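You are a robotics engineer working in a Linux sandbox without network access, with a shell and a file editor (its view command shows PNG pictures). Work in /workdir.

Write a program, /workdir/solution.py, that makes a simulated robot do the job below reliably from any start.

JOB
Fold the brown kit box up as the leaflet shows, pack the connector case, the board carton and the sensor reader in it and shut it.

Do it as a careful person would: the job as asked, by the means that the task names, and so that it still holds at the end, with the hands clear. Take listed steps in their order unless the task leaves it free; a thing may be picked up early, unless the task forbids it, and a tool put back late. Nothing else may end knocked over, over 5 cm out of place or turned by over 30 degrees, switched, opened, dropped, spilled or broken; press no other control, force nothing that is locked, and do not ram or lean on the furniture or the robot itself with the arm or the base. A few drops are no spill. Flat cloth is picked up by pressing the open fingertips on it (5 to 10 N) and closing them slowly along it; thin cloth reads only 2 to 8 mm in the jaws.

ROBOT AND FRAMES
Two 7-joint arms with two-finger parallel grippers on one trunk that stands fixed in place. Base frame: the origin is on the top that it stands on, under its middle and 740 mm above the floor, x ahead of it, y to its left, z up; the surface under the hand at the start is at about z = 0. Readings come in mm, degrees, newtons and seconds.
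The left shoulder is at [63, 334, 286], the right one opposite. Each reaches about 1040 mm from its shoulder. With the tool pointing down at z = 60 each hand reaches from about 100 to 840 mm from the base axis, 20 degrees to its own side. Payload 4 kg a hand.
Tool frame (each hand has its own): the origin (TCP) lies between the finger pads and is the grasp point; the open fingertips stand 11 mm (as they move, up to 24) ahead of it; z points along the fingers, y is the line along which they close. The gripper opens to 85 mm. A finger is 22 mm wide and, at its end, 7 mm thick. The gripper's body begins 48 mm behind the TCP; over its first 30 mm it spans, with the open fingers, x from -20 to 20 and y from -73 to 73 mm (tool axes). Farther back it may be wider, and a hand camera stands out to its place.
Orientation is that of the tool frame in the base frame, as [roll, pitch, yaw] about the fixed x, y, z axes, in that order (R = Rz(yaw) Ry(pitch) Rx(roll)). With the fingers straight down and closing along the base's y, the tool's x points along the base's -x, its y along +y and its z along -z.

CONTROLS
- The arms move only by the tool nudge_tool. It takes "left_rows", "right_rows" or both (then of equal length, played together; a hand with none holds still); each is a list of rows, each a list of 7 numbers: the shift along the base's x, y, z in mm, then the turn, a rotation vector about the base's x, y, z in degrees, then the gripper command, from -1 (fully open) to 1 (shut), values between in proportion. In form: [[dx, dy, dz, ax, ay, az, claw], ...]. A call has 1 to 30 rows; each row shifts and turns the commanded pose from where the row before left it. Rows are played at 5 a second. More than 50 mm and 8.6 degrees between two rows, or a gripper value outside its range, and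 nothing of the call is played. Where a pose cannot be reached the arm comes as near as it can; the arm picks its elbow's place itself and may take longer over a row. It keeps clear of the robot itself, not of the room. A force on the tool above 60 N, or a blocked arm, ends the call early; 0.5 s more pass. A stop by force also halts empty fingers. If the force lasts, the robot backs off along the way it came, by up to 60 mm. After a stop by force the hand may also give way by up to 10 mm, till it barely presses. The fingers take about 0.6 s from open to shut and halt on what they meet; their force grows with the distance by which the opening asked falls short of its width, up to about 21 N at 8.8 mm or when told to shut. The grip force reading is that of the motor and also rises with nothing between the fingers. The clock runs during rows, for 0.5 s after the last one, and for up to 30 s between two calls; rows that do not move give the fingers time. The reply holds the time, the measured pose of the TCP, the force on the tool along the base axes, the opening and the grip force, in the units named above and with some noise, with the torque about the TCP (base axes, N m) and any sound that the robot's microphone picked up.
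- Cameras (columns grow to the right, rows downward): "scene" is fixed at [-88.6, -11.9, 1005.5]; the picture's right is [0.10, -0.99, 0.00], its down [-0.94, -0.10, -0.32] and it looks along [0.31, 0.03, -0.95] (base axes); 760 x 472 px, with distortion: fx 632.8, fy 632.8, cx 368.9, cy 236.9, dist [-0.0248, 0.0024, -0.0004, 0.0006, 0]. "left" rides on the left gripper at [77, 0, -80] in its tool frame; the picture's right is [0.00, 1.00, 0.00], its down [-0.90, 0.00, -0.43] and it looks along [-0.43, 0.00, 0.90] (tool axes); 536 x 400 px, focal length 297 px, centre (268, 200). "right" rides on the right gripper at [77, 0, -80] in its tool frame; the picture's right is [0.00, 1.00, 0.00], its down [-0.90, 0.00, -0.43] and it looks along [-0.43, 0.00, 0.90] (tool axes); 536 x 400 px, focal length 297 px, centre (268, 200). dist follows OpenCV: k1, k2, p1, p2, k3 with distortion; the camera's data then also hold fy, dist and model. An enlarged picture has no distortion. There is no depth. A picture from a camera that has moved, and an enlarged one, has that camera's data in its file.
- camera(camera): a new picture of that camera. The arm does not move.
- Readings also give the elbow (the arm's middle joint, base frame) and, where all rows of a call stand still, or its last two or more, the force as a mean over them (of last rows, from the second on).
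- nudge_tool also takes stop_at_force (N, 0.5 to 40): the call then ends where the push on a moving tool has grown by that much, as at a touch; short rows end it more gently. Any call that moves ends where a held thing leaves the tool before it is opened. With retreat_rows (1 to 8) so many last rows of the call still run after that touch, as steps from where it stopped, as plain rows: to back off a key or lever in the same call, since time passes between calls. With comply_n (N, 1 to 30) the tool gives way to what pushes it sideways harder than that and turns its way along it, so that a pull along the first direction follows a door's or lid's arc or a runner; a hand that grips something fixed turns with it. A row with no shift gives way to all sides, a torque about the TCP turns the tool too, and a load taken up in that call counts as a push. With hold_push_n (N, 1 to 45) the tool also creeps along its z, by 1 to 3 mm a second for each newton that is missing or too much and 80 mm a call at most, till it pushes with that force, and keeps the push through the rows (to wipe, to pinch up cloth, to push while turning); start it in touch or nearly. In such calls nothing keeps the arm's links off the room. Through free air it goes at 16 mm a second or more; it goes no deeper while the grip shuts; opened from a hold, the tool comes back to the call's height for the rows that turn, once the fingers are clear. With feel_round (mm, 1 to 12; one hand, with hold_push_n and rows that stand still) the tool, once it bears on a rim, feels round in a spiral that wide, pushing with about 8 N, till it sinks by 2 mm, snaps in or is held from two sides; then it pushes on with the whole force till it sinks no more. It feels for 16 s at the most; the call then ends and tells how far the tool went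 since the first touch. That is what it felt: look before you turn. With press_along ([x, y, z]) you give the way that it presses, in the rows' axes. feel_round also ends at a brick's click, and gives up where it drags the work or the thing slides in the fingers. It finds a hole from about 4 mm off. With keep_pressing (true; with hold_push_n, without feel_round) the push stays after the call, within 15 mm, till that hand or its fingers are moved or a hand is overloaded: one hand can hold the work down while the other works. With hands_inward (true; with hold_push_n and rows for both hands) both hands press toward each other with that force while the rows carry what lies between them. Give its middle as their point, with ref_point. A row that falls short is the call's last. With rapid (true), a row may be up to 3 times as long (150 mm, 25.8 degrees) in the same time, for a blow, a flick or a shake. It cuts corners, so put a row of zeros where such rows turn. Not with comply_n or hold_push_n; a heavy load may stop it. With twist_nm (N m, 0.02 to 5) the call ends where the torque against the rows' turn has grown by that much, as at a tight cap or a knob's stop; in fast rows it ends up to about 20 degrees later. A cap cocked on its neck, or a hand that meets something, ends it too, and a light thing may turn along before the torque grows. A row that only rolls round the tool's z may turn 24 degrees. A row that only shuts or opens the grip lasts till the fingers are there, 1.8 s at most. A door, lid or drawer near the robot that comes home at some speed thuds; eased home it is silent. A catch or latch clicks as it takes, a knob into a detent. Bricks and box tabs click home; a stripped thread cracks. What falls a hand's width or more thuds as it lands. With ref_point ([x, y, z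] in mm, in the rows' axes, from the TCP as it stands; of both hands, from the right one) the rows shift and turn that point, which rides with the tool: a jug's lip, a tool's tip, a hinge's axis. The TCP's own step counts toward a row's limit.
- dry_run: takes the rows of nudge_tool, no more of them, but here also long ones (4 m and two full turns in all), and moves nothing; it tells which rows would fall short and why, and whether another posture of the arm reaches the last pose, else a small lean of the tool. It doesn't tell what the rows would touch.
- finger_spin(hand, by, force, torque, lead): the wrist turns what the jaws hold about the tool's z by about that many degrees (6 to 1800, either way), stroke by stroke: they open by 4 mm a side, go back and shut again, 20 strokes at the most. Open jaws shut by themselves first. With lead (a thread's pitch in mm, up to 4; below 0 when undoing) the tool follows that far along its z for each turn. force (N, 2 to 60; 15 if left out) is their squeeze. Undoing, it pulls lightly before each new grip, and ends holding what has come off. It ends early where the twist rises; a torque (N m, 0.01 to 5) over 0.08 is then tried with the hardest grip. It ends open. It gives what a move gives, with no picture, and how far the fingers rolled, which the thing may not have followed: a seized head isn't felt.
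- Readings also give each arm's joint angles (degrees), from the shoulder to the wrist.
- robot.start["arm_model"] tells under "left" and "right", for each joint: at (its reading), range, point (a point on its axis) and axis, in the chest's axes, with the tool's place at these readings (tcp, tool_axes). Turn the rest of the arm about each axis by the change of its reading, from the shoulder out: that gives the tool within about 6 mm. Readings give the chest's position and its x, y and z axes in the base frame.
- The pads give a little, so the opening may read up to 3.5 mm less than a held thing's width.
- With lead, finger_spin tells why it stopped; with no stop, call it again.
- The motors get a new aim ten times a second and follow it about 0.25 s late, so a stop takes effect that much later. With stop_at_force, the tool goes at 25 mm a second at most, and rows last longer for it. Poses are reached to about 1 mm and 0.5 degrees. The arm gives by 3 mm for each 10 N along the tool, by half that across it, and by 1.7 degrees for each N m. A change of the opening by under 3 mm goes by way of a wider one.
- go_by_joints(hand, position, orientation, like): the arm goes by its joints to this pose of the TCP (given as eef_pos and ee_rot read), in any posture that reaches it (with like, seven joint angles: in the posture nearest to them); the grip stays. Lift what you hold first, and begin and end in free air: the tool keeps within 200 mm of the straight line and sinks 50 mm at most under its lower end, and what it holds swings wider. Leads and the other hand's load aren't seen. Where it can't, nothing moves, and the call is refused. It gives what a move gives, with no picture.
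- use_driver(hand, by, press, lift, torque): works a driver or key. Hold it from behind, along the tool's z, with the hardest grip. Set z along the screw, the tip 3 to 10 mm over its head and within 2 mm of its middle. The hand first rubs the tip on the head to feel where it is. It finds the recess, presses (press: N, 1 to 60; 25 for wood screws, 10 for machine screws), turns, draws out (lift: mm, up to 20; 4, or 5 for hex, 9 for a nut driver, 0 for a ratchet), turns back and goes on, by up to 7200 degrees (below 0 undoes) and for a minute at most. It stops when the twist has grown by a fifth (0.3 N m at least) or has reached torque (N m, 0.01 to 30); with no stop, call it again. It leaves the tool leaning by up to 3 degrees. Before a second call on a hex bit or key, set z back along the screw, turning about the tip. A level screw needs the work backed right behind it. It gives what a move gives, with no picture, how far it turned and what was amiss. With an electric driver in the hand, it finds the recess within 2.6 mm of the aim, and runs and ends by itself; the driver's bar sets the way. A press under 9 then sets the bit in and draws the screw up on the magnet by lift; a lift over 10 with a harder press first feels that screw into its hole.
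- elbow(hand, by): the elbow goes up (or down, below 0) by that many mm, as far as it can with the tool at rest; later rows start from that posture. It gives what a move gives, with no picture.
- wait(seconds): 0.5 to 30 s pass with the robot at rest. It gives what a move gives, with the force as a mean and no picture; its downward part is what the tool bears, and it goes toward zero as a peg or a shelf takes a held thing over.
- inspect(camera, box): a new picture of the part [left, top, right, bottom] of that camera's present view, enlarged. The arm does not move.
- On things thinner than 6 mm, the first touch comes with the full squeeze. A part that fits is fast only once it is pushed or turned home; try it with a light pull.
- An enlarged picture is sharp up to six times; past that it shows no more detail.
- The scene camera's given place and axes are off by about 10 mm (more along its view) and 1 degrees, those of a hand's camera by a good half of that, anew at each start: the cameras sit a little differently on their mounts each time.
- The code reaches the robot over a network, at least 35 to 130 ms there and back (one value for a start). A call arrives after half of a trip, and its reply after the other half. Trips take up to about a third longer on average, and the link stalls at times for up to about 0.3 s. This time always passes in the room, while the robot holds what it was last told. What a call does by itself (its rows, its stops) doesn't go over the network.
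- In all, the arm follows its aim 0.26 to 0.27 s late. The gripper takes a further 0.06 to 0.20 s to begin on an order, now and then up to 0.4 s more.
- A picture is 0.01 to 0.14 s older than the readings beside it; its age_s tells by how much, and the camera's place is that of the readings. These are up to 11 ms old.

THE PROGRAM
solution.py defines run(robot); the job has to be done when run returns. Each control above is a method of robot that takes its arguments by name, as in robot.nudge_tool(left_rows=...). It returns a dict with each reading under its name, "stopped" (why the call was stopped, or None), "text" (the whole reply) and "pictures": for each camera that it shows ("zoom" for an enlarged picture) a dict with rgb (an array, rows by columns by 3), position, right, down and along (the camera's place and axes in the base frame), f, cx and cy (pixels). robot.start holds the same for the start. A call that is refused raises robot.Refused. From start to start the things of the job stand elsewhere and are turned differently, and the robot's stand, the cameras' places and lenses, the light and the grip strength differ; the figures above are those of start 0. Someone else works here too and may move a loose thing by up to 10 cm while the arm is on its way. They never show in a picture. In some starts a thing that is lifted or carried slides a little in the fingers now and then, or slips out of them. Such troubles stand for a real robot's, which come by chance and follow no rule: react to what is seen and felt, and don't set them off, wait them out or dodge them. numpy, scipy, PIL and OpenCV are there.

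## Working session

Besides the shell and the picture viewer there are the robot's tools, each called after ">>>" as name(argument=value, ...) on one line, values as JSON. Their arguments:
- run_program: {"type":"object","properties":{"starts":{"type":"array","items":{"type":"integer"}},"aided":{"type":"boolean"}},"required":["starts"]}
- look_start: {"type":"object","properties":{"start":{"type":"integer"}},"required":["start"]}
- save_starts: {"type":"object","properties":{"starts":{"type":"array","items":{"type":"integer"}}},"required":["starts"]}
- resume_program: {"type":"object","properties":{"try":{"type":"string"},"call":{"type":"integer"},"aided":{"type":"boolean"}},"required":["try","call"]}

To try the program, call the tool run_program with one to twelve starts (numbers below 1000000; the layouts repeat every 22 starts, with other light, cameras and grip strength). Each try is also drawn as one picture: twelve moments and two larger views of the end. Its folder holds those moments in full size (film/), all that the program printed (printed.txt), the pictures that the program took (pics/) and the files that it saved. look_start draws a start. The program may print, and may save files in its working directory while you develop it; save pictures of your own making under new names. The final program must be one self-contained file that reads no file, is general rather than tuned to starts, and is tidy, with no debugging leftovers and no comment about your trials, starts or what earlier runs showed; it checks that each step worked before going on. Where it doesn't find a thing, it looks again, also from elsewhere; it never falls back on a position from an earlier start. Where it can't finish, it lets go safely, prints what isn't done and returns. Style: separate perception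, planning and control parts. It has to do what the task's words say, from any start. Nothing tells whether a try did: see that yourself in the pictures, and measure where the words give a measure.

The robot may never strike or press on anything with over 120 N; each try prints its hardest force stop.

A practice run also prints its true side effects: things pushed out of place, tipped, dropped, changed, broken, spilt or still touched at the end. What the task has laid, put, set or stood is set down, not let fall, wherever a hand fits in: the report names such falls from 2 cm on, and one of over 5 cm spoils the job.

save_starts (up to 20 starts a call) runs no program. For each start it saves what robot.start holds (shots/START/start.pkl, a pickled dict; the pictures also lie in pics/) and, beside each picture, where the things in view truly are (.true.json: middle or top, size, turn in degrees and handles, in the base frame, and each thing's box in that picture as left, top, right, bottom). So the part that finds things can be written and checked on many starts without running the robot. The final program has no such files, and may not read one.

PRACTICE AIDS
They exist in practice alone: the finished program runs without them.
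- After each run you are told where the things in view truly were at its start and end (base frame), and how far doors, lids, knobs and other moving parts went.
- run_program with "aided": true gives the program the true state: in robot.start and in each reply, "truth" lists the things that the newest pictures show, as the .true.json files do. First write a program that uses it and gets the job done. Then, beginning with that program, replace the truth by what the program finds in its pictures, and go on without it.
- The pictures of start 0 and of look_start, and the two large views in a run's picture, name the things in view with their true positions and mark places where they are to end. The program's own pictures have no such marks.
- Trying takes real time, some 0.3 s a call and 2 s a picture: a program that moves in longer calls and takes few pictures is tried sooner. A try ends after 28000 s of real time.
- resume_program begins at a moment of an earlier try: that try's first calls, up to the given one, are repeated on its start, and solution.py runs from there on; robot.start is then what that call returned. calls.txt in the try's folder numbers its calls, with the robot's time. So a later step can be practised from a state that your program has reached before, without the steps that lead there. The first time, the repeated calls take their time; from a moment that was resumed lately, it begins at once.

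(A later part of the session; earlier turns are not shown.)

```bash
cd /workdir; cat fin/a_geom.py fin/b_see.py
```

```text
"""Fold the brown kit box, pack the connector case, the board carton and the sensor reader, and shut it.

Parts: geometry, perception, planning, control, and the job made of them.  Lengths are in mm, angles in degrees.
"""
import contextlib
import functools
import itertools
import re
from collections import namedtuple

import cv2
import numpy as np
from scipy.optimize import least_squares
from scipy.spatial.transform import Rotation

# --------------------------------------------------------------------------
# Geometry
# --------------------------------------------------------------------------

HANDS = LEFT, RIGHT = "left", "right"
UP = np.array([0.0, 0.0, 1.0])
PAD_HALF_WIDTH, PAD_THICKNESS, FULL_OPENING, MAX_ROWS = 11.0, 6.5, 85.0, 30

Pose = namedtuple("Pose", "p R w")  # TCP, tool axes, opening


class Fault(Exception):
    """A step did not go as planned."""


def unit(v):
    v = np.asarray(v, float)
    return v / np.linalg.norm(v, axis=-1, keepdims=True)


def polar(radius, degrees):
    return radius * np.cos(np.radians(degrees)), radius * np.sin(np.radians(degrees))


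def heading(degrees):
    return np.array([*polar(1.0, degrees), 0.0])


def azimuth(v):
    return float(np.degrees(np.arctan2(v[1], v[0])))


def wrap(degrees, period=360.0):
    return (degrees + period / 2) % period - period / 2


def turn(rotation_vector):
    """Matrix of a rotation vector."""
    return cv2.Rodrigues(np.radians(np.asarray(rotation_vector, float)))[0]


def turn_vector(R):
    return Rotation.from_matrix(R).as_rotvec(degrees=True)


def other(hand):
    return LEFT if hand == RIGHT else RIGHT


def tool_axes(cam, lean=(0.0, 0.0)):
    """Fingers down, camera side toward azimuth cam, wrist leaning by the level vector lean."""
    x = heading(cam)
    return turn([-lean[1], lean[0], 0.0]) @ np.column_stack([x, np.cross(-UP, x), -UP])


def cam_and_lean(R):
    """The inverse of tool_axes."""
    back = -R[:, 2]
    flat = np.hypot(back[0], back[1])
    lean = back[:2] * (np.degrees(np.arctan2(flat, back[2])) / max(flat, 1e-9))
    return azimuth(turn([lean[1], -lean[0], 0.0]) @ R[:, 0]), lean


def finger_length(opening):
    """How far the fingertips stand ahead of the TCP."""
    return float(np.interp(opening, [0, 10, 20, 30, 42, 55, 65, 75, 85],
                           [24, 24, 23.7, 23, 21.7, 19.6, 17.3, 14.5, 11]))


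def tip_pose(point, R, w=0.0, offset=0.0):
    """The fingertips' middle (plus offset along tool y) over point, their lowest corner at its height."""
    p = np.asarray(point, float) - R @ [0.0, offset, finger_length(w)]
    drop = PAD_HALF_WIDTH * abs(R[2, 0]) + (w / 2 + PAD_THICKNESS) * abs(R[2, 1]) - finger_length(w) * R[2, 2]
    return Pose(np.array([p[0], p[1], point[2] + drop]), R, w)


def raised(pose, by):
    return pose._replace(p=pose.p + by * UP)


class Frame:
    """Level axes u, v of a thing on the bench; yaw is the azimuth of u."""

    def __init__(self, x, y, yaw):
        self.centre, self.yaw = np.array([x, y, 0.0]), float(yaw)
        self.axes = np.column_stack([heading(yaw), heading(yaw + 90), UP])

    def world(self, points):
        return self.centre + np.asarray(points, float) @ self.axes.T

    def local(self, points):
        return (np.asarray(points, float) - self.centre) @ self.axes

    def place(self, pose):
        """A pose given in these axes, in the base frame."""
        return Pose(self.world(pose.p), self.axes @ pose.R, pose.w)

    def tip(self, point, cam, lean=(0.0, 0.0), w=0.0):
        return self.place(tip_pose(point, tool_axes(cam, lean), w))

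    def toward(self, goal, t):
        centre = self.centre + t * (goal.centre - self.centre)
        return Frame(centre[0], centre[1], self.yaw + t * wrap(goal.yaw - self.yaw))

    def apart(self, frame, radius):
        """How far a point at that radius may lie from its place in the other frame."""
        return np.linalg.norm(self.centre - frame.centre) + radius * np.radians(abs(wrap(self.yaw - frame.yaw)))


# The blank, with v toward the lid.  It is worked with u pointing away from the robot, hence "far" and "near".
CARD, CREASE_Z = 3.0, 1.5
BASE_U, BASE_V, SIDE_V, WALL, LID_U, LID_V = 76.5, 56.6, 53.3, 39.0, 72.0, 198.7
SIDES = {"far": 1, "near": -1}
ENDS = {"back": 1, "front": -1}

Panel = namedtuple("Panel", "parent hinge out outline")  # out: azimuth from the hinge to the free edge


def mirrored(half):
    return half + [(-u, v) for u, v in half[::-1]]


def blank_panels():
    panels = {
        "base": Panel(None, None, None, mirrored([(BASE_U, -BASE_V), (BASE_U, BASE_V)])),
        "front wall": Panel("base", (0, -BASE_V), -90, mirrored([(76.5, -BASE_V), (76.5, -96)])),
        "wall top": Panel("front wall", (0, -96), -90, mirrored([(73.3, -96), (73.3, -103)])),
        "inner wall": Panel("wall top", (0, -103), -90, mirrored([(73.3, -103), (70.3, -138.3)])),
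        "back wall": Panel("base", (0, BASE_V), 90, mirrored([(76.5, BASE_V), (76.5, 95.6)])),
        "lid": Panel("back wall", (0, 95.6), 90, mirrored([(72.7, 95.6), (72.7, 199.5)])),
        "flap": Panel("lid", (0, LID_V), 90, mirrored([(67, LID_V), (55.6, 229.7)]))}
    for side, s in SIDES.items():
        def flipped(outline):
            return [(s * u, v) for u, v in outline]
        panels[f"{side} side"] = Panel("base", (s * BASE_U, 0), 90 - 90 * s, flipped(
            [(BASE_U, -SIDE_V), (115.5, -SIDE_V), (115.5, SIDE_V), (BASE_U, SIDE_V)]))
        panels[f"{side} wing"] = Panel("lid", (s * LID_U, 0), 90 - 90 * s, flipped(
            [(LID_U, 101), (84, 107.8), (95, 119.8), (102.7, 138.5), (102.7, 180.9), (LID_U, 192.1)]))
        for end, t in ENDS.items():
            reach = 99.7 if t > 0 else 102.7
            panels[f"{side} {end} ear"] = Panel(f"{side} side", (0, t * SIDE_V), 90 * t, flipped(
                [(79.5, t * SIDE_V), (113.6, t * SIDE_V), (113.6, t * (reach - 20)), (103, t * reach), (79.5, t * reach)]))
    return panels


PANELS = blank_panels()
BLANK_CORNERS = np.array([(u, v, 0.0) for panel in PANELS.values() for u, v in panel.outline])


def placements(frame, angles):
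    """Rotation and shift that take each panel from the flat blank to its place."""
    placed = {"base": (frame.axes, frame.centre)}
    for name, panel in list(PANELS.items())[1:]:
        R, t = placed[panel.parent]
        fold, hinge = turn(heading(panel.out - 90) * angles[name]), np.array([*panel.hinge, CREASE_Z])
        placed[name] = R @ fold, t + R @ (hinge - fold @ hinge)
    return placed


ITEM_HEIGHT = 17.0
ITEMS = {"connector case": (32.0, 70.0), "board carton": (48.0, 62.0), "sensor reader": (28.0, 66.0)}


# --------------------------------------------------------------------------
# Perception
# --------------------------------------------------------------------------

BENCH = (-60.0, 400.0, -480.0, 560.0)  # where the things may lie: x from, x to, y from, y to
CARD_TINT = 0.3  # by how much log(red / blue) of card exceeds that of the bench
MOUNT_DOUBT = np.array([5.0, 5.0, 10.0, 0.7, 0.7, 0.7])  # of a camera's place and axes


class View:
    """One picture of a hand's camera, with the robot's body as spheres at that moment."""

    def __init__(self, hand, picture, body):
        self.hand = hand
        self.raw = self.rgb = cv2.GaussianBlur(np.asarray(picture["rgb"], np.float32), (0, 0), 0.7) + 2
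        self.given = (np.array(picture["position"], float),
                      np.array([picture["right"], picture["down"], picture["along"]], float))
        self.f, self.middle = float(picture["f"]), np.array([picture["cx"], picture["cy"]], float)
        self.size = np.array(self.rgb.shape[1::-1])
        self.mount(np.zeros(6))
        self.body = body[np.linalg.norm(body[:, :3] - self.position, axis=1) > body[:, 3] + 12]

    def balance(self, bench_colour):
        """Scale the colours so that the bench is grey."""
        self.rgb = self.raw / np.float32(bench_colour)
        self.logs = np.log(self.rgb + 6)

    def mount(self, correction):
        position, axes = self.given
        self.position, self.axes = position + correction[:3] @ axes, turn(correction[3:]) @ axes

    def project(self, points):
        local = (points - self.position) @ self.axes.T
        return self.middle + self.f * local[..., :2] / np.maximum(local[..., 2:], 1.0)

    def rays(self, pixels):
        flat = (pixels - self.middle) / self.f
        return unit(np.concatenate([flat, np.ones_like(flat[..., :1])], axis=-1) @ self.axes)

    def at_height(self, pixels, z):
        rays = self.rays(pixels)
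        return self.position + rays * (z - self.position[2]) / np.minimum(rays[..., 2:], -1e-3)

    def sample(self, image, pixels):
        where = (pixels.reshape(len(pixels), -1, 2) - 0.5).astype(np.float32)
        values = cv2.remap(image, where, None, cv2.INTER_LINEAR, borderMode=cv2.BORDER_REPLICATE)
        return values.reshape(pixels.shape[:-1] + image.shape[2:])

    def shows(self, points, border=4):
        """Which points lie in the picture and not behind the robot."""
        pixels = self.project(points)
        inside = ((pixels > border) & (pixels < self.size - border)).all(axis=1)
        offsets = points[inside] - self.position
        distance = np.linalg.norm(offsets, axis=1, keepdims=True)
        centres = self.body[:, :3] - self.position
        along = offsets / distance @ centres.T
        hidden = (along > 0) & (along < distance) & ((centres ** 2).sum(axis=1) - along ** 2 < self.body[:, 3] ** 2)
        inside[inside] = ~hidden.any(axis=1)
        return inside

    def from_above(self, image, grid):
        """The image at a grid of points, and where it tells anything."""
        return self.sample(image, self.project(grid)), self.shows(grid.reshape(-1, 3)).reshape(grid.shape[:2])


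def bench_grid(step, z):
    x, y = np.meshgrid(np.arange(*BENCH[:2], step), np.arange(*BENCH[2:], step), indexing="ij")
    return np.dstack([x, y, np.full_like(x, z)])


def bench_colour(views):
    """The colour, with blue at 1, of what covers most of the bench's middle and is less red than card."""
    grid = bench_grid(10.0, 0.0)[12:-3, 15:-14]
    colours = np.vstack([colour[shown] for colour, shown in (view.from_above(view.raw, grid) for view in views)])
    colours = colours / colours[:, 2:]
    low, high = np.percentile(colours[:, 0], [25, 45])
    return np.median(colours[(colours[:, 0] >= low) & (colours[:, 0] <= high)], axis=0)


def redness(rgb):
    """0 for the bench, 1 for card."""
    return np.log(rgb[..., 0] / rgb[..., 2]) / CARD_TINT


class Prism:
    """A convex outline with a height: its bounding planes, and points along its edges with their direction."""

    def __init__(self, outline, height, spacing):
        corners = np.array([(u, v, 0.0) for u, v in outline])
        self.height = height
        points, directions, planes = [], [], [(0, 0, -1, 0), (0, 0, 1, height)]
        for a, b in zip(corners, np.roll(corners, -1, axis=0)):
            count = int(np.linalg.norm(b - a) / spacing)
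            points += list(np.linspace(a, b, 2 * count + 1)[1::2])
            directions += [unit(b - a)] * count
            normal = np.cross(unit(b - a), UP)
            normal *= np.sign(normal @ (a - corners.mean(axis=0)))
            planes.append((*normal, normal @ a))
        self.planes = np.array(planes, float)
        self.points = np.vstack([points, points + height * UP])
        self.directions = np.vstack([directions, directions])

    def hit(self, placement, origin, rays):
        """How far along each ray it is met; infinite where it is not."""
        R, t = placement
        room = self.planes[:, 3] - self.planes[:, :3] @ ((origin - t) @ R)
        rate = rays @ R @ self.planes[:, :3].T
        at = room / np.where(np.abs(rate) < 1e-9, 1e-9, rate)
        enter, leave = np.where(rate < 0, at, -np.inf).max(axis=1), np.where(rate >= 0, at, np.inf).min(axis=1)
        return np.where((enter < leave) & (leave > 0), enter, np.inf)


PRISMS = {name: Prism(panel.outline, CARD, 5.0) for name, panel in PANELS.items()}


def crease_at(name, point):
    """The panel whose crease runs through a point of this one's edge; None where that edge is cut."""
    for each, panel in PANELS.items():
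        if panel.parent and name in (each, panel.parent) and abs((point[:2] - panel.hinge) @ heading(panel.out)[:2]) < 1:
            return each
    return None


EDGE_CREASES = [crease_at(name, point) for name, prism in PRISMS.items() for point in prism.points]


def edge_normals(view, points, directions):
    """Pixels of points on edges, and the edges' normals in the picture."""
    pixels = view.project(points)
    return pixels, unit((view.project(points + directions) - pixels)[:, ::-1] * [1, -1] + 1e-9)


def edge_contrast(view, pixels, normals):
    """From 0 for no edge to 1 for a clear one."""
    across = view.sample(view.logs, pixels + 1.2 * normals) - view.sample(view.logs, pixels - 1.2 * normals)
    return np.tanh(np.abs(across).sum(axis=-1) / 0.6)


class Shape:
    """The box in one state: the points along its edges and what a ray meets of it."""

    def __init__(self, frame, angles):
        self.angles, self.placed = angles, placements(frame, angles)
        parts = [(prism, *self.placed[name]) for name, prism in PRISMS.items()]
        self.points = np.vstack([prism.points @ R.T + t for prism, R, t in parts])
        self.directions = np.vstack([prism.directions @ R.T for prism, R, _ in parts])

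    def depth(self, view, pixels):
        rays = view.rays(pixels)
        return np.min([prism.hit(self.placed[name], view.position, rays) for name, prism in PRISMS.items()], axis=0)

    def bares(self, view, points):
        """Which points are hidden neither by the robot nor by the card."""
        shown = view.shows(points)
        distance = np.linalg.norm(points[shown] - view.position, axis=1)
        shown[shown] = self.depth(view, view.project(points[shown])) > distance - 0.7
        return shown

    def agreement(self, views):
        """The edges that the pictures show where they should, less those that they do not; creases count by their bend."""
        weights = np.array([min(abs(self.angles[name]) / 180, 0.3) if name else 1.0 for name in EDGE_CREASES])
        total = 0.0
        for view in views:
            seen = self.bares(view, self.points)
            if seen.any():
                total += weights[seen] @ (edge_contrast(view, *edge_normals(view, self.points[seen], self.directions[seen])) - 0.45)
        return total

    def silhouette(self, view):
        """Indices, pixels and outward normals of the edge points that stand out against the bench."""
        index = np.flatnonzero(view.shows(self.points))
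        pixels, normals = edge_normals(view, self.points[index], self.directions[index])
        free = [np.isinf(self.depth(view, pixels + 0.05 * sign * normals)) for sign in (1, -1)]
        normals[free[1]] *= -1
        keep = free[0] != free[1]
        for distance in (2.5, 5.0):
            keep &= np.isinf(self.depth(view, pixels + distance * normals))
< truncated lines 356-362 >
...ines = pixels[:, None] + offsets[:, None] * normals[:, None]
    across = normals[:, None, ::-1] * [1, -1]
    return np.mean([view.sample(image, lines + k * across) for k in (-1.5, 0, 1.5)], axis=0), offsets


def card_edges(view, pixels, normals, reach):
    """How far along each normal the card gives way to the bench, and whether it does so clearly."""
    colour, offsets = profiles(view, view.rgb, pixels, normals, reach + 3)
    brown, red = colour[..., 0] - colour[..., 2], redness(colour)
    drop = brown[:, 4:-8] - brown[:, 8:-4]
    step = (red[:, :-12] > 0.55) & (red[:, 12:] < 0.45)
    offsets = offsets[6:-6]
    score = np.where(step, drop, 0) * np.exp(-(offsets / (1.5 * reach)) ** 2)
    rows, k = np.arange(len(pixels)), score[:, 1:-1].argmax(axis=1) + 1
    before, peak, after = drop[rows, k - 1], drop[rows, k], drop[rows, k + 1]
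    fine = np.clip(0.5 * (after - before) / np.maximum(2 * peak - before - after, 1e-3), -1, 1)
    return offsets[k] + 0.5 * fine, score[rows, k] > 0


def search_box(views, angles):
    """The place where the box's plan covers the most card and the least bench."""
    step, half = 4.0, 62
    grid = bench_grid(step, CARD)
    votes, counts = np.zeros(grid.shape[:2]), np.zeros(grid.shape[:2])
    for view in views:
        colour, shown = view.from_above(view.rgb, grid)
        votes += shown * np.clip(4 * redness(colour) - 2, -1, 1)
        counts += shown
    card = (votes / np.maximum(counts, 1)).astype(np.float32)
    best = -np.inf, None
    for yaw in range(-180, 180, 3):
        plan = np.zeros((2 * half + 1, 2 * half + 1), np.float32)
        for name, (R, t) in placements(Frame(0, 0, yaw), angles).items():
            corners = np.array([(u, v, CREASE_Z) for u, v in PANELS[name].outline]) @ R.T + t
            cv2.fillConvexPoly(plan, np.int32((corners[:, 1::-1] / step + half) * 16), 1.0, shift=4)
        score = cv2.filter2D(card, -1, plan, borderType=cv2.BORDER_CONSTANT)
        i, j = np.unravel_index(score.argmax(), score.shape)
        if score[i, j] > best[0]:
            best = score[i, j], Frame(*grid[i, j, :2], yaw)
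    return best[1]


Fit = namedtuple("Fit", "frame found support")  # how many points of the silhouette are where they should be, and what share


def fit_box(views, mounts, frame, angles, reaches, calibrate=False):
    """Move the box and, if asked, the cameras till its silhouettes lie on card edges."""
    x = prior = np.r_[frame.centre[:2], frame.yaw]
    spread, own = np.array([30.0, 30.0, 10.0]), Shape(Frame(0, 0, 0), angles).points
    if calibrate:
        x, prior, spread = np.r_[x, mounts[LEFT], mounts[RIGHT]], np.r_[x, np.zeros(12)], np.r_[spread, MOUNT_DOUBT, MOUNT_DOUBT]

    def state(x):
        if calibrate:
            mounts.update({LEFT: x[3:9].copy(), RIGHT: x[9:].copy()})
        for view in views:
            view.mount(mounts[view.hand])
        return Frame(*x[:3])

    def misses(x, matches):
        points = state(x).world(own)
        return np.concatenate([((view.project(points[index]) - found) * normals).sum(axis=1)
                               for view, index, found, normals in matches])

    def cost(x, matches, scale):
        miss = misses(x, matches)
        return np.r_[0.5 * np.sign(miss) * scale * np.sqrt(np.log1p((miss / scale) ** 2)), (x - prior) / spread]

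    for reach in reaches:
        shape, matches, total = Shape(state(x), angles), [], 0
        for view in views:
            index, pixels, normals = shape.silhouette(view)
            if len(index):
                offsets, clear = card_edges(view, pixels, normals, reach)
                matches.append((view, index[clear], (pixels + offsets[:, None] * normals)[clear], normals[clear]))
                total += len(index)
        if sum(len(match[1]) for match in matches) < 10:
            return Fit(frame, 0, float(total < 25))
        x = least_squares(cost, x, x_scale=spread, max_nfev=6, args=(matches, max(0.6, reach / 5))).x
    found = int((np.abs(misses(x, matches)) < 2.5).sum())
    return Fit(state(x), found, found / total)


def fit_angles(views, frame, seeds, names):
    """From the best of some guesses, turn these panels in turn to where the pictures bear them out best."""
    def merit(angles):
        doubt = min(sum(min(abs(angles[name] - seed[name]), 25) for name in names) for seed in seeds)
        return Shape(frame, angles).agreement(views) - 0.25 * doubt
    best = max(seeds, key=merit)
    for step in (5, 2):
        for name in names:
            lowest = -60 if name.endswith(" ear") else 0
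            choices = range(lowest, 106, step) if step > 2 else best[name] + np.arange(-4, 5, step)
            best = max([best] + [{**best, name: float(angle)} for angle in choices], key=merit)
    return best


Face = namedtuple("Face", "body label band band_colour hue")  # label: half sizes; band: its width; hue: channel, over, by
FACES = {"connector case": Face((40, 85, 170), (13.3, 29.0), 7.8, (60, 70, 85), (2, 0, 0.4)),
         "board carton": Face((195, 195, 195), (18.0, 27.0), 10.7, (65, 150, 90), (1, 0, 0.3)),
         "sensor reader": Face((35, 35, 35), (10.7, 24.5), 6.4, (175, 65, 60), (0, 1, 0.55))}


def item_marks(views, name):
    """Places that show the item's own colour, those that show most of it first."""
    channel, over, by = FACES[name].hue
    marks = []
    for view in views:
        excess = view.logs[..., channel] - view.logs[..., over]
        mask = (excess > by) & (view.logs[..., channel] > view.logs[..., 3 - channel - over] + 0.05)
        _, _, stats, centres = cv2.connectedComponentsWithStats(mask.astype(np.uint8))
        places = view.at_height(centres[1:] + 0.5, ITEM_HEIGHT + CARD / 2)
        areas = stats[1:, 4] * (np.linalg.norm(places - view.position, axis=1) / view.f) ** 2
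        for place, area, shown in zip(places, areas, view.shows(places, 0)):
            if shown and 8 < area < 4000 and BENCH[0] < place[0] < BENCH[1] and BENCH[2] < place[1] < BENCH[3]:
                marks.append((place, area))
    groups = []
    while marks:
        first = max(marks, key=lambda mark: mark[1])[0]
        near = [mark for mark in marks if np.linalg.norm(mark[0] - first) < 50]
        marks = [mark for mark in marks if np.linalg.norm(mark[0] - first) >= 50]
        groups.append((np.average([place for place, _ in near], 0, [area for _, area in near]), sum(a for _, a in near)))
    return [place for place, _ in sorted(groups, key=lambda group: -group[1])]


def item_points(name, frame, z, inset=0.0):
    """A grid over an item's plan at that height."""
    width, length = np.array(ITEMS[name]) / 2 - inset
    return frame.world([(u, v, z) for u in np.linspace(-width, width, 4) for v in np.linspace(-length, length, 7)])


def detail(logs):
    """Brightness and hue of a picture, without its grain and its shadows."""
    parts = logs @ np.float32([[1 / 3, 2, 1], [1 / 3, -2, 1], [1 / 3, 0, -2]])
    return np.tanh(3 * (cv2.GaussianBlur(parts, (0, 0), 1.3) - cv2.GaussianBlur(parts, (0, 0), 3.2)))


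@functools.lru_cache(maxsize=300)
def face_pattern(name, yaw):
    """The detail of an item's top, a mm to the pixel, and its mask."""
    face, (width, length) = FACES[name], np.array(ITEMS[name]) / 2
    x, y = np.mgrid[-40:41, -40:41]
    u, v, _ = np.moveaxis(Frame(0, 0, yaw).local(np.dstack([x, y, 0 * x])), 2, 0)
    (a, b), logs = face.label, np.zeros((*x.shape, 3)) + np.log(np.add(face.body, 130) / 2)
    body, label, band = (-width, width, -length, length), (-a, a, -b, b), (-a, face.band - a, -b, b)
    barcode = 0.3 * a, 0.73 * a, -0.82 * b, 0.1 * b
    for (left, right, low, high), colour in ((body, face.body), (label, 205), (band, face.band_colour), (barcode, 120)):
        cover = np.clip(np.minimum.reduce([u - left, right - u, v - low, high - v]) + 0.5, 0, 1)[..., None]
        logs += cover * (np.log(colour) - logs)
    mask = np.float32((np.abs(u) < width - 1) & (np.abs(v) < length - 1))
    return detail(np.float32(logs)) * mask[..., None], mask


def fit_item(views, shape, name, near, floor):
    """The frame, with v along its length, in which an item's top matches the pictures best, and that likeness."""
    x, y = np.mgrid[-76:77, -76:77]
    grid = np.dstack([near[0] + x, near[1] + y, np.full(x.shape, floor + ITEM_HEIGHT)])
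    total, weight, coarse = np.zeros(grid.shape), np.full(x.shape, 1e-9), grid[::4, ::4]
    for view in views:
        bare = np.float32(shape.bares(view, coarse.reshape(-1, 3))).reshape(coarse.shape[:2])
        share = cv2.resize(bare, x.shape) * (200 / np.linalg.norm(near - view.position)) ** 3
        total += share[..., None] * detail(view.sample(view.logs, view.project(grid)))
        weight += share
    seen = np.float32(total / weight[..., None])
    best = -np.inf, Frame(near[0], near[1], 0.0)
    for turns in (np.arange(0, 360, 6), np.arange(-3, 4)):
        for yaw in best[1].yaw + turns:
            pattern, mask = face_pattern(name, yaw)
            power = cv2.matchTemplate((seen ** 2).sum(axis=2), mask, cv2.TM_CCORR) + 20
            likeness = cv2.matchTemplate(seen, pattern, cv2.TM_CCORR) / np.sqrt(power * (pattern ** 2).sum())
            i, j = np.unravel_index(likeness.argmax(), likeness.shape)
            if likeness[i, j] > best[0]:
                best = likeness[i, j], Frame(*grid[i + 40, j + 40, :2], yaw)
    return best[::-1]


LEAFLET_LEAN, LEAFLET_HALF_WIDTH = 35.0, 210.0


def find_leaflet(views):
    """The frame of the leaflet's foot: the nearest long straight edge beyond the things; u points away from the robot."""
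    depth, along = np.meshgrid(np.arange(355.0, 450.0), np.arange(-420.0, 480.0, 6.0), indexing="ij")
    found = []
    for yaw in np.arange(-16, 16.5, 1.0):
        grid = Frame(0, 0, yaw).world(np.dstack([depth, along, np.ones_like(depth)]))
        edges, counts = np.zeros(depth.shape), np.zeros(depth.shape)
        for view in views:
            logs, shown = view.sample(view.logs, view.project(grid)), view.shows(grid[30])
            step = np.abs(cv2.blur(logs[4:] - logs[:-4], (3, 1))).sum(axis=2)
            edges[2:-2] += np.tanh(step / 0.25) * shown
            counts += shown
        edges = np.where(counts > 0, edges / np.maximum(counts, 1), 0.35)
        score = cv2.blur(edges, (int(LEAFLET_HALF_WIDTH / 3), 1), borderType=cv2.BORDER_CONSTANT)
        i, j = np.unravel_index(score.argmax(), score.shape)
        found.append((score[i, j], Frame(*grid[i, j, :2], yaw)))
    return max(found, key=lambda entry: entry[0])[::-1]


def find_bench_end(views):
    """The y of the bench's left end, which is the first edge to run all the way beyond the left arm; or None."""
    x, y = np.meshgrid(np.arange(150.0, 350.0, 8.0), np.arange(390.0, 640.0, 2.0), indexing="ij")
    strong = seen = 0
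    for view in views:
        logs, shown = view.from_above(view.logs, np.dstack([x, y, np.zeros_like(x)]))
        both = shown[:, 3:] & shown[:, :-3]
        strong = strong + (both & (np.abs(logs[:, 3:] - logs[:, :-3]).sum(axis=2) > 0.3)).sum(axis=0)
        seen = seen + both.sum(axis=0)
    edges = np.flatnonzero(strong > 0.5 * seen + 2)
    return float(y[0, edges[0] + 3]) if len(edges) else None


class Sight:
    """What the pictures have told of the things."""

    def __init__(self):
        self.mounts, self.colours = {hand: np.zeros(6) for hand in HANDS}, {}
        self.box, self.angles, self.items = None, dict.fromkeys(PANELS, 0.0), dict.fromkeys(ITEMS)

    def adjusted(self, views):
        for view in views:
            if view.hand not in self.colours:
                self.colours[view.hand] = bench_colour([each for each in views if each.hand == view.hand])
            view.balance(self.colours[view.hand])
            view.mount(self.mounts[view.hand])
        return views

    def floor(self, point):
        return CARD if off_card(self.box, self.angles, point) < 0 else 0.0

    def guesses(self, outcomes):
        """The angles that the box may have after a step with one of these outcomes, or with none."""
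        return [{**self.angles, **outcome} for outcome in outcomes] + [self.angles]

    def find_box(self, views, outcomes):
        """Search the whole bench for the box; the first sight of it also shows how the cameras sit."""
        guesses = self.guesses(outcomes)
        fits = [fit_box(views, self.mounts, near, angles, (16, 10, 5, 3, 3), calibrate=not self.box)
                for angles in guesses for near in (search_box(views, angles), self.box) if near]
        return self.follow_box(views, outcomes, max(fits, key=lambda fit: fit.found * fit.support).frame)

    def follow_box(self, views, outcomes, near):
        """Measure the box near a place, and the panels that were worked on; tell whether it is there."""
        guesses = self.guesses(outcomes)
        fit = max((fit_box(views, self.mounts, near, angles, (14, 8, 4, 3)) for angles in guesses),
                  key=lambda fit: fit.found * fit.support)
        angles = fit_angles(views, fit.frame, guesses, [name for name in PANELS if any(name in each for each in outcomes)])
        fit = fit_box(views, self.mounts, fit.frame, angles, (4, 3))
        if fit.support < 0.65 or fit.found < 50:
            return False
        self.box, self.angles = fit.frame, angles
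        return True

    def has_moved(self, views):
        fit = fit_box(views, self.mounts, self.box, self.angles, (8, 4))
        return fit.support < 0.45 or fit.found > 40 and fit.frame.apart(self.box, 100) > 6

    def measure_item(self, views, name, near):
        return fit_item(views, Shape(self.box, self.angles), name, near, self.floor(near))

    def follow_item(self, views, name):
        """Measure an item where it was or where its colour shows; forget its place if that is in full view and empty."""
        known = self.items[name]
        fits = [self.measure_item(views, name, near) for near in ([known.centre] if known else []) + item_marks(views, name)[:3]]
        frame, likeness = max(fits, key=lambda fit: fit[1], default=(None, 0))
        if likeness > 0.52:
            self.items[name] = frame
        elif known and likeness < 0.4:
            top = item_points(name, known, self.floor(known.centre) + ITEM_HEIGHT)
            if any(Shape(self.box, self.angles).bares(view, top).all() for view in views):
                self.items[name] = None

    def follow_items(self, views):
        """Tell which items have no known place."""
        for name in ITEMS:
            self.follow_item(views, name)
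        return [name for name, frame in self.items.items() if frame is None]


def off_card(frame, angles, point):
    """How far a point is from the plan of the panels that lie flat."""
    at = tuple(frame.local(point)[:2].tolist())
    flat = [name for name, (R, _) in placements(frame, angles).items() if R[2, 2] > 0.97]
    return min(-cv2.pointPolygonTest(np.float32(PANELS[name].outline), at, True) for name in flat)
```

```bash
cd /workdir; cat fin/c_arm.py fin/d_plan.py
```

```text
# --------------------------------------------------------------------------
# Planning
# --------------------------------------------------------------------------

UPPER_ARM, FOREARM, WRIST = 421.0, 314.0, 310.0
LAMP_DIRECTION, LAMP_UNDERSIDE, LAMP_LEAN = heading(-42), 455.0, 0.18  # a panel over the bench's right end
LAMP_FROM_BENCH_END = 764.0  # along that direction, from the point of the left end that is abreast of the robot
TURNING_PLACES = [(270, 140), (200, 60), (330, 230)]  # for the left hand; mirrored for the right


def spheres_at(pose):
    """The gripper as spheres (x, y, z, radius)."""
    w, tip = pose.w, finger_length(pose.w)
    spheres = [(0, 0, -58, 22), (0, 0, -95, 42), (-22, 0, -105, 36), (77, 0, -92, 24), (52, 0, -108, 24)]
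    for s in (-1, 1):
        spheres += [(0, s * (w / 2 + 3), tip - 11, 12), (0, s * (w / 2 + 5), tip - 28, 12),
                    (0, s * (w / 2 + 16), -22, 17), (0, s * (33 + 0.25 * w), -43, 20),
                    (0, s * (42 + 0.1 * w), -62, 21), (0, s * 25, -72, 23)]
    spheres = np.array(spheres, float)
    return np.column_stack([pose.p + spheres[:, :3] @ pose.R.T, spheres[:, 3]])


def chain(a, b, radius, count):
    return np.column_stack([np.linspace(a, b, count), np.full(count, float(radius))])


def gap(a, b):
    """Smallest distance between two sets of spheres."""
    distance = np.linalg.norm(a[:, None, :3] - b[None, :, :3], axis=2)
    return float((distance - a[:, 3:] - b[:, 3]).min())


class Arm:
    """Kinematics of one arm; like the controller, it follows the tool with the least joint motion."""

    def __init__(self, model, chest):
        self.q0 = np.array(model["at"], float)
        self.points = np.array(model["point"], float) + chest
        self.axes = np.array([unit(a) for a in model["axis"]])
        self.tcp = np.array(model["tcp"], float) + chest
        self.tool = np.array(model["tool_axes"], float).T
        self.limits = np.array(model["range"], float)
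        self.shoulder = self.points[1]
        self.column = chain(self.points[0] * [1, 1, 0], self.shoulder, 52, 7)

    def forward(self, q):
        R, t = np.eye(3), np.zeros(3)
        points, axes = np.empty((7, 3)), np.empty((7, 3))
        for i in range(7):
            points[i], axes[i] = R @ self.points[i] + t, R @ self.axes[i]
            step = turn(axes[i] * (q[i] - self.q0[i]))
            t, R = step @ (t - points[i]) + points[i], step @ R
        return R @ self.tcp + t, R @ self.tool, points, axes

    def follow(self, q, pose, rounds=10, mobility=1.0):
        """Joint angles at a pose near that of q, or None."""
        for _ in range(rounds):
            p, R, points, axes = self.forward(q)
            error = np.r_[pose.p - p, 300 * cv2.Rodrigues(pose.R @ R.T)[0][:, 0]]
            if np.abs(error).max() < 0.5:
                return q
            J = np.vstack([np.cross(axes, p - points).T, 300 * axes.T]) * mobility
            step = mobility * (J.T @ np.linalg.solve(J @ J.T + 25 * np.eye(6), error))
            q = q + np.degrees(step * min(1.0, 0.4 / np.abs(step).max()))
        return None

    def posture(self, pose, elbow_limit):
        """Joint angles at a pose with the elbow up, but no farther than that toward the lamp; or None."""
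        wrist = pose.p - WRIST * pose.R[:, 2] - self.shoulder
        span, side = np.linalg.norm(wrist), self.axes[0, 2]
        if not 200 < span < UPPER_ARM + FOREARM - 5:
            return None
        inner = np.degrees(np.arccos((UPPER_ARM ** 2 + span ** 2 - FOREARM ** 2) / (2 * UPPER_ARM * span)))
        q2 = np.degrees(np.arccos(wrist[2] / span)) - inner
        q4 = np.degrees(np.arccos((span ** 2 - UPPER_ARM ** 2 - FOREARM ** 2) / (2 * UPPER_ARM * FOREARM)))
        cam, lean = cam_and_lean(pose.R)
        seed = np.array([side * azimuth(wrist), q2, 0, q4, 0, 180 - q2 - q4 + lean @ unit(wrist[:2]),
                         side * wrap(cam - azimuth(wrist))])
        q = self.follow(seed, pose, 30, np.array([1, 1, 0.6, 1, 1, 1, 2]))
        for _ in range(12):
            if q is None or self.forward(q)[2][3] @ LAMP_DIRECTION < elbow_limit:
                break
            q = self.follow(q + [0, 0, 7, 0, 0, 0, 0], pose, 30, np.array([1, 1, 0, 1, 1, 1, 2]))
        return q

    def slack(self, q):
        """Degrees left to the nearest joint limit."""
        return float(np.minimum(q - self.limits[:, 0], self.limits[:, 1] - q).min())

    def spheres(self, q, w):
        p, R, points, _ = self.forward(q)
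        return np.vstack([spheres_at(Pose(p, R, w)), chain(p - 135 * R[:, 2], points[5], 47, 6),
                          chain(points[5], points[3], 52, 7), chain(points[3], points[1], 55, 8)[:-2]])

    def ease(self, point, room=285.0):
        """The least lean (base axes) that keeps the wrist that far from the shoulder with the fingertips at point."""
        away = np.asarray(point, float)[:2] - self.shoulder[:2]
        return unit(away) * np.degrees(np.arcsin(np.clip((room - np.linalg.norm(away)) / 334, 0, 0.8)))


def between(a, b, t):
    return Pose(a.p + t * (b.p - a.p), turn(t * turn_vector(b.R @ a.R.T)) @ a.R, a.w + t * (b.w - a.w))


def subdivide(starts, ways, step, max_turn=8.0):
    """One pose a row for each hand; the hands reach their n-th waypoints together."""
    rows = {hand: [] for hand in ways}
    last = dict(starts)
    for i in range(max(len(way) for way in ways.values())):
        goal = {hand: way[min(i, len(way) - 1)] for hand, way in ways.items()}
        size = max(max(np.linalg.norm(goal[h].p - last[h].p) / step,
                       np.linalg.norm(turn_vector(goal[h].R @ last[h].R.T)) / max_turn) for h in ways)
        count = max(1, int(np.ceil(size - 1e-6)))
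        for hand in ways:
            rows[hand] += [between(last[hand], goal[hand], (k + 1) / count) for k in range(count)]
        last.update(goal)
    return rows


Forecast = namedtuple("Forecast", "slack clearance q")


class Room:
    """The two arms and what they have to keep clear of."""

    def __init__(self, start):
        chest = np.array(start["chest position"], float)
        self.arms = {hand: Arm(start["arm_model"][hand], chest) for hand in HANDS}
        self.post = np.vstack([chain([0, 0, 10], [0, 0, 70], 47, 3), chain([-10, 0, 92], [42, 0, 92], 30, 4),
                               chain([0, 0, 120], [-70, 0, 800], 26, 22)])
        self.leaflet, self.bench_end = Frame(370, 0, 0), 510.0  # as cramped as can be, until they are seen
        self.box = np.zeros((1, 3))  # points along its edges

    def lamp_distance(self):
        return LAMP_FROM_BENCH_END + self.bench_end * LAMP_DIRECTION[1]

    def posture(self, hand, pose, spare=0.0):
        return self.arms[hand].posture(pose, min(self.lamp_distance() - 125, 320) - spare)

    def body(self, q, widths):
        return np.vstack([self.post] + [part for hand, arm in self.arms.items()
                                        for part in (arm.column, arm.spheres(q[hand], widths[hand]))])

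    def off_leaflet(self, points):
        u, v, z = self.leaflet.local(points).T
        across, up = polar(1.0, LEAFLET_LEAN)
        return np.maximum(z * up - u * across, np.abs(v) - LEAFLET_HALF_WIDTH - 10)

    def clearance(self, hand, body):
        """Distance of an arm from all that stands still."""
        above = body[:, 2] - LAMP_UNDERSIDE
        short = self.lamp_distance() - body[:, :3] @ LAMP_DIRECTION
        lamp = np.where(above > 0, short - LAMP_LEAN * above, np.hypot(np.maximum(short, 0), above))
        return min((np.minimum(lamp, self.off_leaflet(body[:, :3])) - body[:, 3]).min(), gap(body, self.post),
                   gap(body, self.arms[other(hand)].column), gap(body[:-13], self.arms[hand].column))

    def forecast(self, rows, q, widths, floor=-np.inf):
        """Least joint slack and clearance along rows of poses, and the joint angles at their end."""
        q = dict(q)
        bodies = {hand: self.arms[hand].spheres(q[hand], widths[hand]) for hand in HANDS}
        slack = clearance = np.inf
        for i in range(len(next(iter(rows.values())))):
            for hand, poses in rows.items():
                arm = self.arms[hand]
                q[hand] = arm.follow(q[hand], poses[i])
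                if q[hand] is None:
                    return Forecast(-np.inf, -np.inf, None)
                bodies[hand] = arm.spheres(q[hand], poses[i].w)
                slack = min(slack, arm.slack(q[hand]))
                clearance = min(clearance, self.clearance(hand, bodies[hand]))
            clearance = min(clearance, gap(bodies[LEFT], bodies[RIGHT]))
            if min(slack, clearance) < floor:
                break
        return Forecast(slack, clearance, q)


def flying_height(points, hand, *poses):
    """For the fingertips to pass over these points anywhere from the hand's own side to the poses."""
    side = 1 if hand == LEFT else -1
    inmost = min([60.0] + [side * pose.p[1] for pose in poses]) - 70
    return points[side * points[:, 1] > inmost, 2].max(initial=43.0) + 15


def route(room, q, starts, goals, widths, heights, spare):
    """Joint moves (hand, pose, angles), one arm at a time, that take the hands to their goals with room to spare."""
    arms, stops, detours, sweeps = room.arms, {}, {}, {}
    for hand in HANDS:
        stops[hand, "start"] = starts[hand], q[hand]
        detours[hand] = [[]]
        goal = goals.get(hand, starts[hand])
        stops[hand, "goal"] = goal, room.posture(hand, goal, spare) if hand in goals else q[hand]
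        for k, (x, y) in enumerate(TURNING_PLACES):
            place = np.array([x, y if hand == LEFT else -y, heights[hand] + 50])
            for name, pose in (("out", starts[hand]), ("in", goal)):
                via = Pose(place, tool_axes(cam_and_lean(pose.R)[0], arms[hand].ease(place)), pose.w)
                stops[hand, (name, k)] = via, room.posture(hand, via)
            detours[hand] += [[("out", k)], [("in", k)], [("out", k), ("in", k)]]

    def sweep(hand, a, b):
        if (hand, a, b) not in sweeps:
            qa, qb = stops[hand, a][1], stops[hand, b][1]
            if qa is None or qb is None or arms[hand].slack(qb) < 1 and b != "goal":
                sweeps[hand, a, b] = -np.inf, []
            else:
                count = int(np.abs((qb - qa) * [1, 1, 1, 1, 0.5, 0.7, 0.3]).max() / 4) + 2
                bodies = [arms[hand].spheres(angles, widths[hand]) for angles in np.linspace(qa, qb, count)]
                sweeps[hand, a, b] = min(min(room.clearance(hand, body),
                                             (body[:, 2] - body[:, 3]).min() - heights[hand] + 30) for body in bodies[1:]), bodies
        return sweeps[hand, a, b]

    plans = []
    for first in goals:
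        second = other(first)
        for a, b in itertools.product(detours[first], detours[second] if second in goals else [[]]):
            a = [(first, name) for name in a + ["goal"]]
            b = [(second, name) for name in b + ["goal"]] if second in goals else []
            plans += [a + b] + ([a[:-1] + b + a[-1:]] if len(a) > 1 and b else [])
    best = -np.inf, None
    for plan in sorted(plans, key=len):
        at, score = {hand: "start" for hand in HANDS}, np.inf
        for hand, name in plan:
            own, bodies = sweep(hand, at[hand], name)
            score = min(score, own)
            if score > best[0]:
                still = arms[other(hand)].spheres(stops[other(hand), at[other(hand)]][1], widths[other(hand)])
                score = min([score] + [gap(body, still) for body in bodies[1:]])
            if score <= best[0]:
                break
            at[hand] = name
        else:
            best = score + 1, plan
            if score > 6:
                break
    if best[0] < -3:
        raise Fault("no free way for the hands")
    return [(hand, *stops[hand, name]) for hand, name in best[1]]



RESTS = {LEFT: Pose(np.array([290.0, 290.0, 210.0]), tool_axes(0), FULL_OPENING),
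         RIGHT: Pose(np.array([235.0, -245.0, 185.0]), tool_axes(-45), FULL_OPENING)}


def lookout(room, hand, now, target):
    """A pose on the hand's own side, turned as little as may be, from which its camera sees the target above the fingers."""
    p, cam = target * [1, 1, 0] + [0, 115 if hand == LEFT else -115, 180], cam_and_lean(now.R)[0]
    for turned in (0, 30, -30, 60, -60):
        lean = np.zeros(2)
        for _ in range(4):
            R = tool_axes(cam + turned, lean)
            lean = lean + np.degrees(R @ unit([-0.22, 0, 1]) - unit(target - p - R @ [77, 0, -80]))[:2]
            lean *= min(1.0, 13 / np.linalg.norm(lean))
        pose = Pose(p, tool_axes(cam + turned, lean), now.w)
        q = room.posture(hand, pose)
        if q is not None and room.arms[hand].slack(q) > 4 and abs(q[6]) < 160:
            break
    return pose


FOLDING_PLACE, PACKING_PLACE = Frame(232, -30, 0), Frame(240, -52, 0)  # where both hands reach every crease
WING_U, WING_V = 102.6, 160.0
Carry = namedtuple("Carry", "frames grips spare")  # grips: the camera side and the added lean of each hand


def clamp(room, frame, grips, clear, height):
    """Both hands with their shut fingers that far from the wings' edges, hardly leaning across those."""
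    poses = {}
    for hand, s in ((LEFT, -1), (RIGHT, 1)):
        cam, extra = grips[hand]
        point = (s * (WING_U + PAD_HALF_WIDTH + clear), WING_V, height)
        lean = room.arms[hand].ease(frame.world(point)) @ frame.axes[:2, :2]
        poses[hand] = frame.tip(point, cam, (s * np.clip(s * lean[0], -5, 2), np.clip(lean[1] + extra, -20, 20)))
    return poses


def carry_frames(room, start, goal, lead, fingers):
    """The blank's way, shifted lead times as fast as it is turned; it and that much beside its wings keep off the leaflet."""
    frames, outline = [], np.vstack([BLANK_CORNERS, [(s * (WING_U + fingers), WING_V, 0) for s in (-1, 1)]])
    for t in np.linspace(0, 1, 17)[1:]:
        frame = Frame(*start.toward(goal, min(1.0, lead * t)).centre[:2], start.toward(goal, t).yaw)
        over = room.leaflet.local(frame.world(outline))[:, 0].max() + 6
        frames.append(Frame(*(frame.centre - max(over, 0) * room.leaflet.axes[:, 0])[:2], frame.yaw))
    return frames


def plan_carry(room, start, goal):
    """How to slide the blank between both hands."""
    best = -3.0, None
    choices = (24, 18, 10), (0, 180), (0, 12), (1.0, 1.3, 1.7), (0, 60), (0, 180)
    for fingers, left, extra, lead, spare, right in itertools.product(*choices):
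        frames, grips = carry_frames(room, start, goal, lead, fingers), {LEFT: (left, 0), RIGHT: (right, extra)}
        first = clamp(room, start, grips, 8, 55)
        q = {hand: room.posture(hand, first[hand], spare) for hand in HANDS}
        if any(angles is None for angles in q.values()):
            continue
        way = [clamp(room, start, grips, 8, 0)] + [clamp(room, frame, grips, 0, 0) for frame in frames]
        rows = subdivide(first, {hand: [poses[hand] for poses in way] for hand in HANDS}, 39.0)
        slack, clearance, _ = room.forecast(rows, q, dict.fromkeys(HANDS, 0.0), best[0] / 3)
        if min(3 * slack, clearance) > best[0] + 0.5:
            best = min(3 * slack, clearance), Carry(frames, grips, spare)
        if best[0] > (7 if fingers > 20 else 0):
            break
    if best[1] is None:
        raise Fault("no way to slide the blank")
    return best[1]


def off_blank(frames, point):
    """How far a point on the bench is from the flat blank in any of these places."""
    return min(-cv2.pointPolygonTest(np.float32(panel.outline), tuple(frame.local(point)[:2].tolist()), True)
               for frame in frames for panel in PANELS.values())


def spare_room(place, way, point):
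    """How far a point is from all that the blank and the fingers need at their working place and on the way there."""
    fingers = [np.linalg.norm(frame.world((s * (WING_U + 18), WING_V, 0))[:2] - point[:2]) - 20 for frame in way for s in (-1, 1)]
    return min([off_blank([place], point) - 42] + fingers + [off_blank([frame], point) - 6 for frame in way[1:]])


def item_spheres(name, frame, z=0.0):
    points = item_points(name, frame, z + 9.5, 6)
    return np.column_stack([points, np.full(len(points), 8.0)])


def box_spheres(frame, angles):
    points = Shape(frame, angles).points[::2]
    return np.column_stack([points, np.zeros(len(points))])


GRIP_HEIGHT, OVER_WALL = 4.0, 49.0  # of the fingertips over an item's underside; of that over the bench
PARKING = [Frame(x, y, 90) for x, y in ((322, 278), (322, 355), (325, -245), (240, 285), (240, 360), (245, -245))]
SLOTS = {"connector case": (-42.0, 3.0), "board carton": (34.0, 3.0), "sensor reader": (-8.0, 6.0)}
LAST_ITEM = "sensor reader"
PITCHES = [0] + [sign * pitch for pitch in (4, 9, 14, 20, 27, 36, 45) for sign in (1, -1)]
Grip = namedtuple("Grip", "hand cam pitch width spare")  # cam in the item's axes; pitch leans the wrist to the camera side
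Stage = namedtuple("Stage", "frame z")


def slot(box, name, items):
    """Where an item goes in the box; the last one goes midway between the others."""
    u, v = SLOTS[name]
    if name == LAST_ITEM:
        u += np.mean([box.local(frame.centre)[0] - SLOTS[each][0] for each, frame in items.items() if each != name])
    return Frame(*box.world((u, v, 0))[:2], box.yaw)


def is_inside(box, name, frame):
    """Whether an item lies in the box, clear of where the wings and the flap have to go."""
    points = box.local(item_points(name, frame, 0))
    return bool((np.abs(points[:, 0]) < 70).all() and (np.abs(points[:, 1] - 3) < 50).all())


def approach_opening(grip):
    return min(grip.width + 16, FULL_OPENING)


def holding(grip, stage, w):
    """The hand's pose with the item at that stage."""
    lean = grip.pitch * heading(grip.cam)[:2]
    return stage.frame.tip((0, 0, stage.z + GRIP_HEIGHT), grip.cam, lean, grip.width)._replace(w=w)


def alike(a, b, distance, angle):
    """Whether an item lies much the same in two frames."""
    return np.linalg.norm(a.centre - b.centre) < distance and abs(wrap(a.yaw - b.yaw, 180)) < angle


def free_parking(room, name, place, way, others):
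    """Places on the bench where an item is out of the way."""
    return [frame for frame in PARKING if gap(item_spheres(name, frame), others) > 14
            and all(spare_room(place, way, point) > 8 and room.off_leaflet(point[None]) > 14
                    for point in item_spheres(name, frame)[::3, :3])]


def low_ways(grip, start, goal, box):
    """Ways for an item, the lower ones first; from behind the raised lid they lead round its far edge."""
    ways, middle = [], start.toward(goal, 0.5)
    wide = Frame(280, np.clip(middle.centre[1], -150, 150), middle.yaw)  # away from the shoulders
    for z in (10.0, 26.0, OVER_WALL):
        ways += [[Stage(frame, z) for frame in frames] for frames in ((start, goal), (start, wide, goal))]
    for u, z in ((122, OVER_WALL), (117, OVER_WALL), (122, 62.0), (122, 80.0)):
        beside = [Frame(*box.world((*at, 0))[:2], box.yaw - grip.cam) for at in ((u - 25, 265), (u, 200), (u, 30))]
        ways.append([Stage(start, OVER_WALL)] + [Stage(frame, z) for frame in beside] + [Stage(goal, OVER_WALL)])
    return ways


def high_ways(grip, start, goal, box):
    return [[Stage(start, 150.0), Stage(goal, 150.0)]]


def grip_options(room, name, start, goals, hands, cams, failed):
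    """Pairs of a grip and an end stage, the plainest first; grips that have failed come later."""
    options = []
    for hand, cam, pitch, goal in itertools.product(hands, cams, PITCHES, goals):
        for spare, about in itertools.product((15, 80, 150) if hand == RIGHT else (0,), (0, 180)):
            grip = Grip(hand, cam, pitch, ITEMS[name][0 if cam % 180 else 1], spare)
            end = Frame(*goal.frame.centre[:2], goal.frame.yaw + about)
            cost = (abs(pitch) + spare / 15 + 8 * (cam % 180 == 0) + 15 * failed.count(grip) + 40 * (hand != nearer_hand(start.frame))
                    + 2 * np.linalg.norm(room.arms[hand].ease(end.centre)) + start.frame.apart(end, 70) / 12)
            options.append((cost, grip, Stage(end, goal.z)))
    return [option[1:] for option in sorted(options, key=lambda option: option[0])]


def nearer_hand(frame):
    return LEFT if frame.centre[1] > 0 else RIGHT


def plan_move(room, name, start, options, box, things):
    """The first grip of the options, with its stages, that takes an item from the start to the end; or None."""
    resting, postures = {hand: room.posture(hand, RESTS[hand]) for hand in HANDS}, {}

    def above(grip, stage):
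        pose = holding(grip, stage, approach_opening(grip))
        return raised(pose, flying_height(things, grip.hand, pose) + 10)

    def passes(grip, q, stages):
        way = [holding(grip, stage, grip.width) for stage in stages] + [above(grip, stages[-1])]
        rows = subdivide({grip.hand: above(grip, stages[0])}, {grip.hand: way}, 35.0)
        slack, clearance, _ = room.forecast(rows, {**resting, grip.hand: q}, dict.fromkeys(HANDS, FULL_OPENING), 2)
        return slack > 2 and clearance > 2

    def posture_over(grip, stage):
        """Joint angles for the hand over that stage, if it can also go down to it."""
        key = grip, *stage.frame.centre, stage.frame.yaw
        if key not in postures:
            body = spheres_at(holding(grip, stage, approach_opening(grip)))
            free = gap(body[:5], things) > 3 and (stage.z > 0 or gap(body, things[things[:, 2] > 6]) > -3)
            q = room.posture(grip.hand, above(grip, stage), grip.spare) if free else None
            postures[key] = q if q is not None and passes(grip, q, [stage]) else None
        return postures[key]

    def unhindered(grip, stages):
        for a, b in zip(stages, stages[1:]):
            for t in np.linspace(0, 1, int(a.frame.apart(b.frame, 70) / 12) + 2):
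                stage = Stage(a.frame.toward(b.frame, t), a.z + t * (b.z - a.z))
                item = item_spheres(name, *stage)
                if (room.off_leaflet(item[:, :3]).min() < 12 or gap(item, room.post) < 8
                        or gap(np.vstack([item, spheres_at(holding(grip, stage, grip.width))]), things) < 3):
                    return False
        return True

    for ways, (grip, end) in itertools.product((low_ways, high_ways), options):
        q = posture_over(grip, start)
        if q is not None and posture_over(grip, end) is not None:
            for way in ways(grip, start.frame, end.frame, box):
                if unhindered(grip, way) and passes(grip, q, [start] + way + [end]):
                    return grip, [start] + way + [end]
    return None
```

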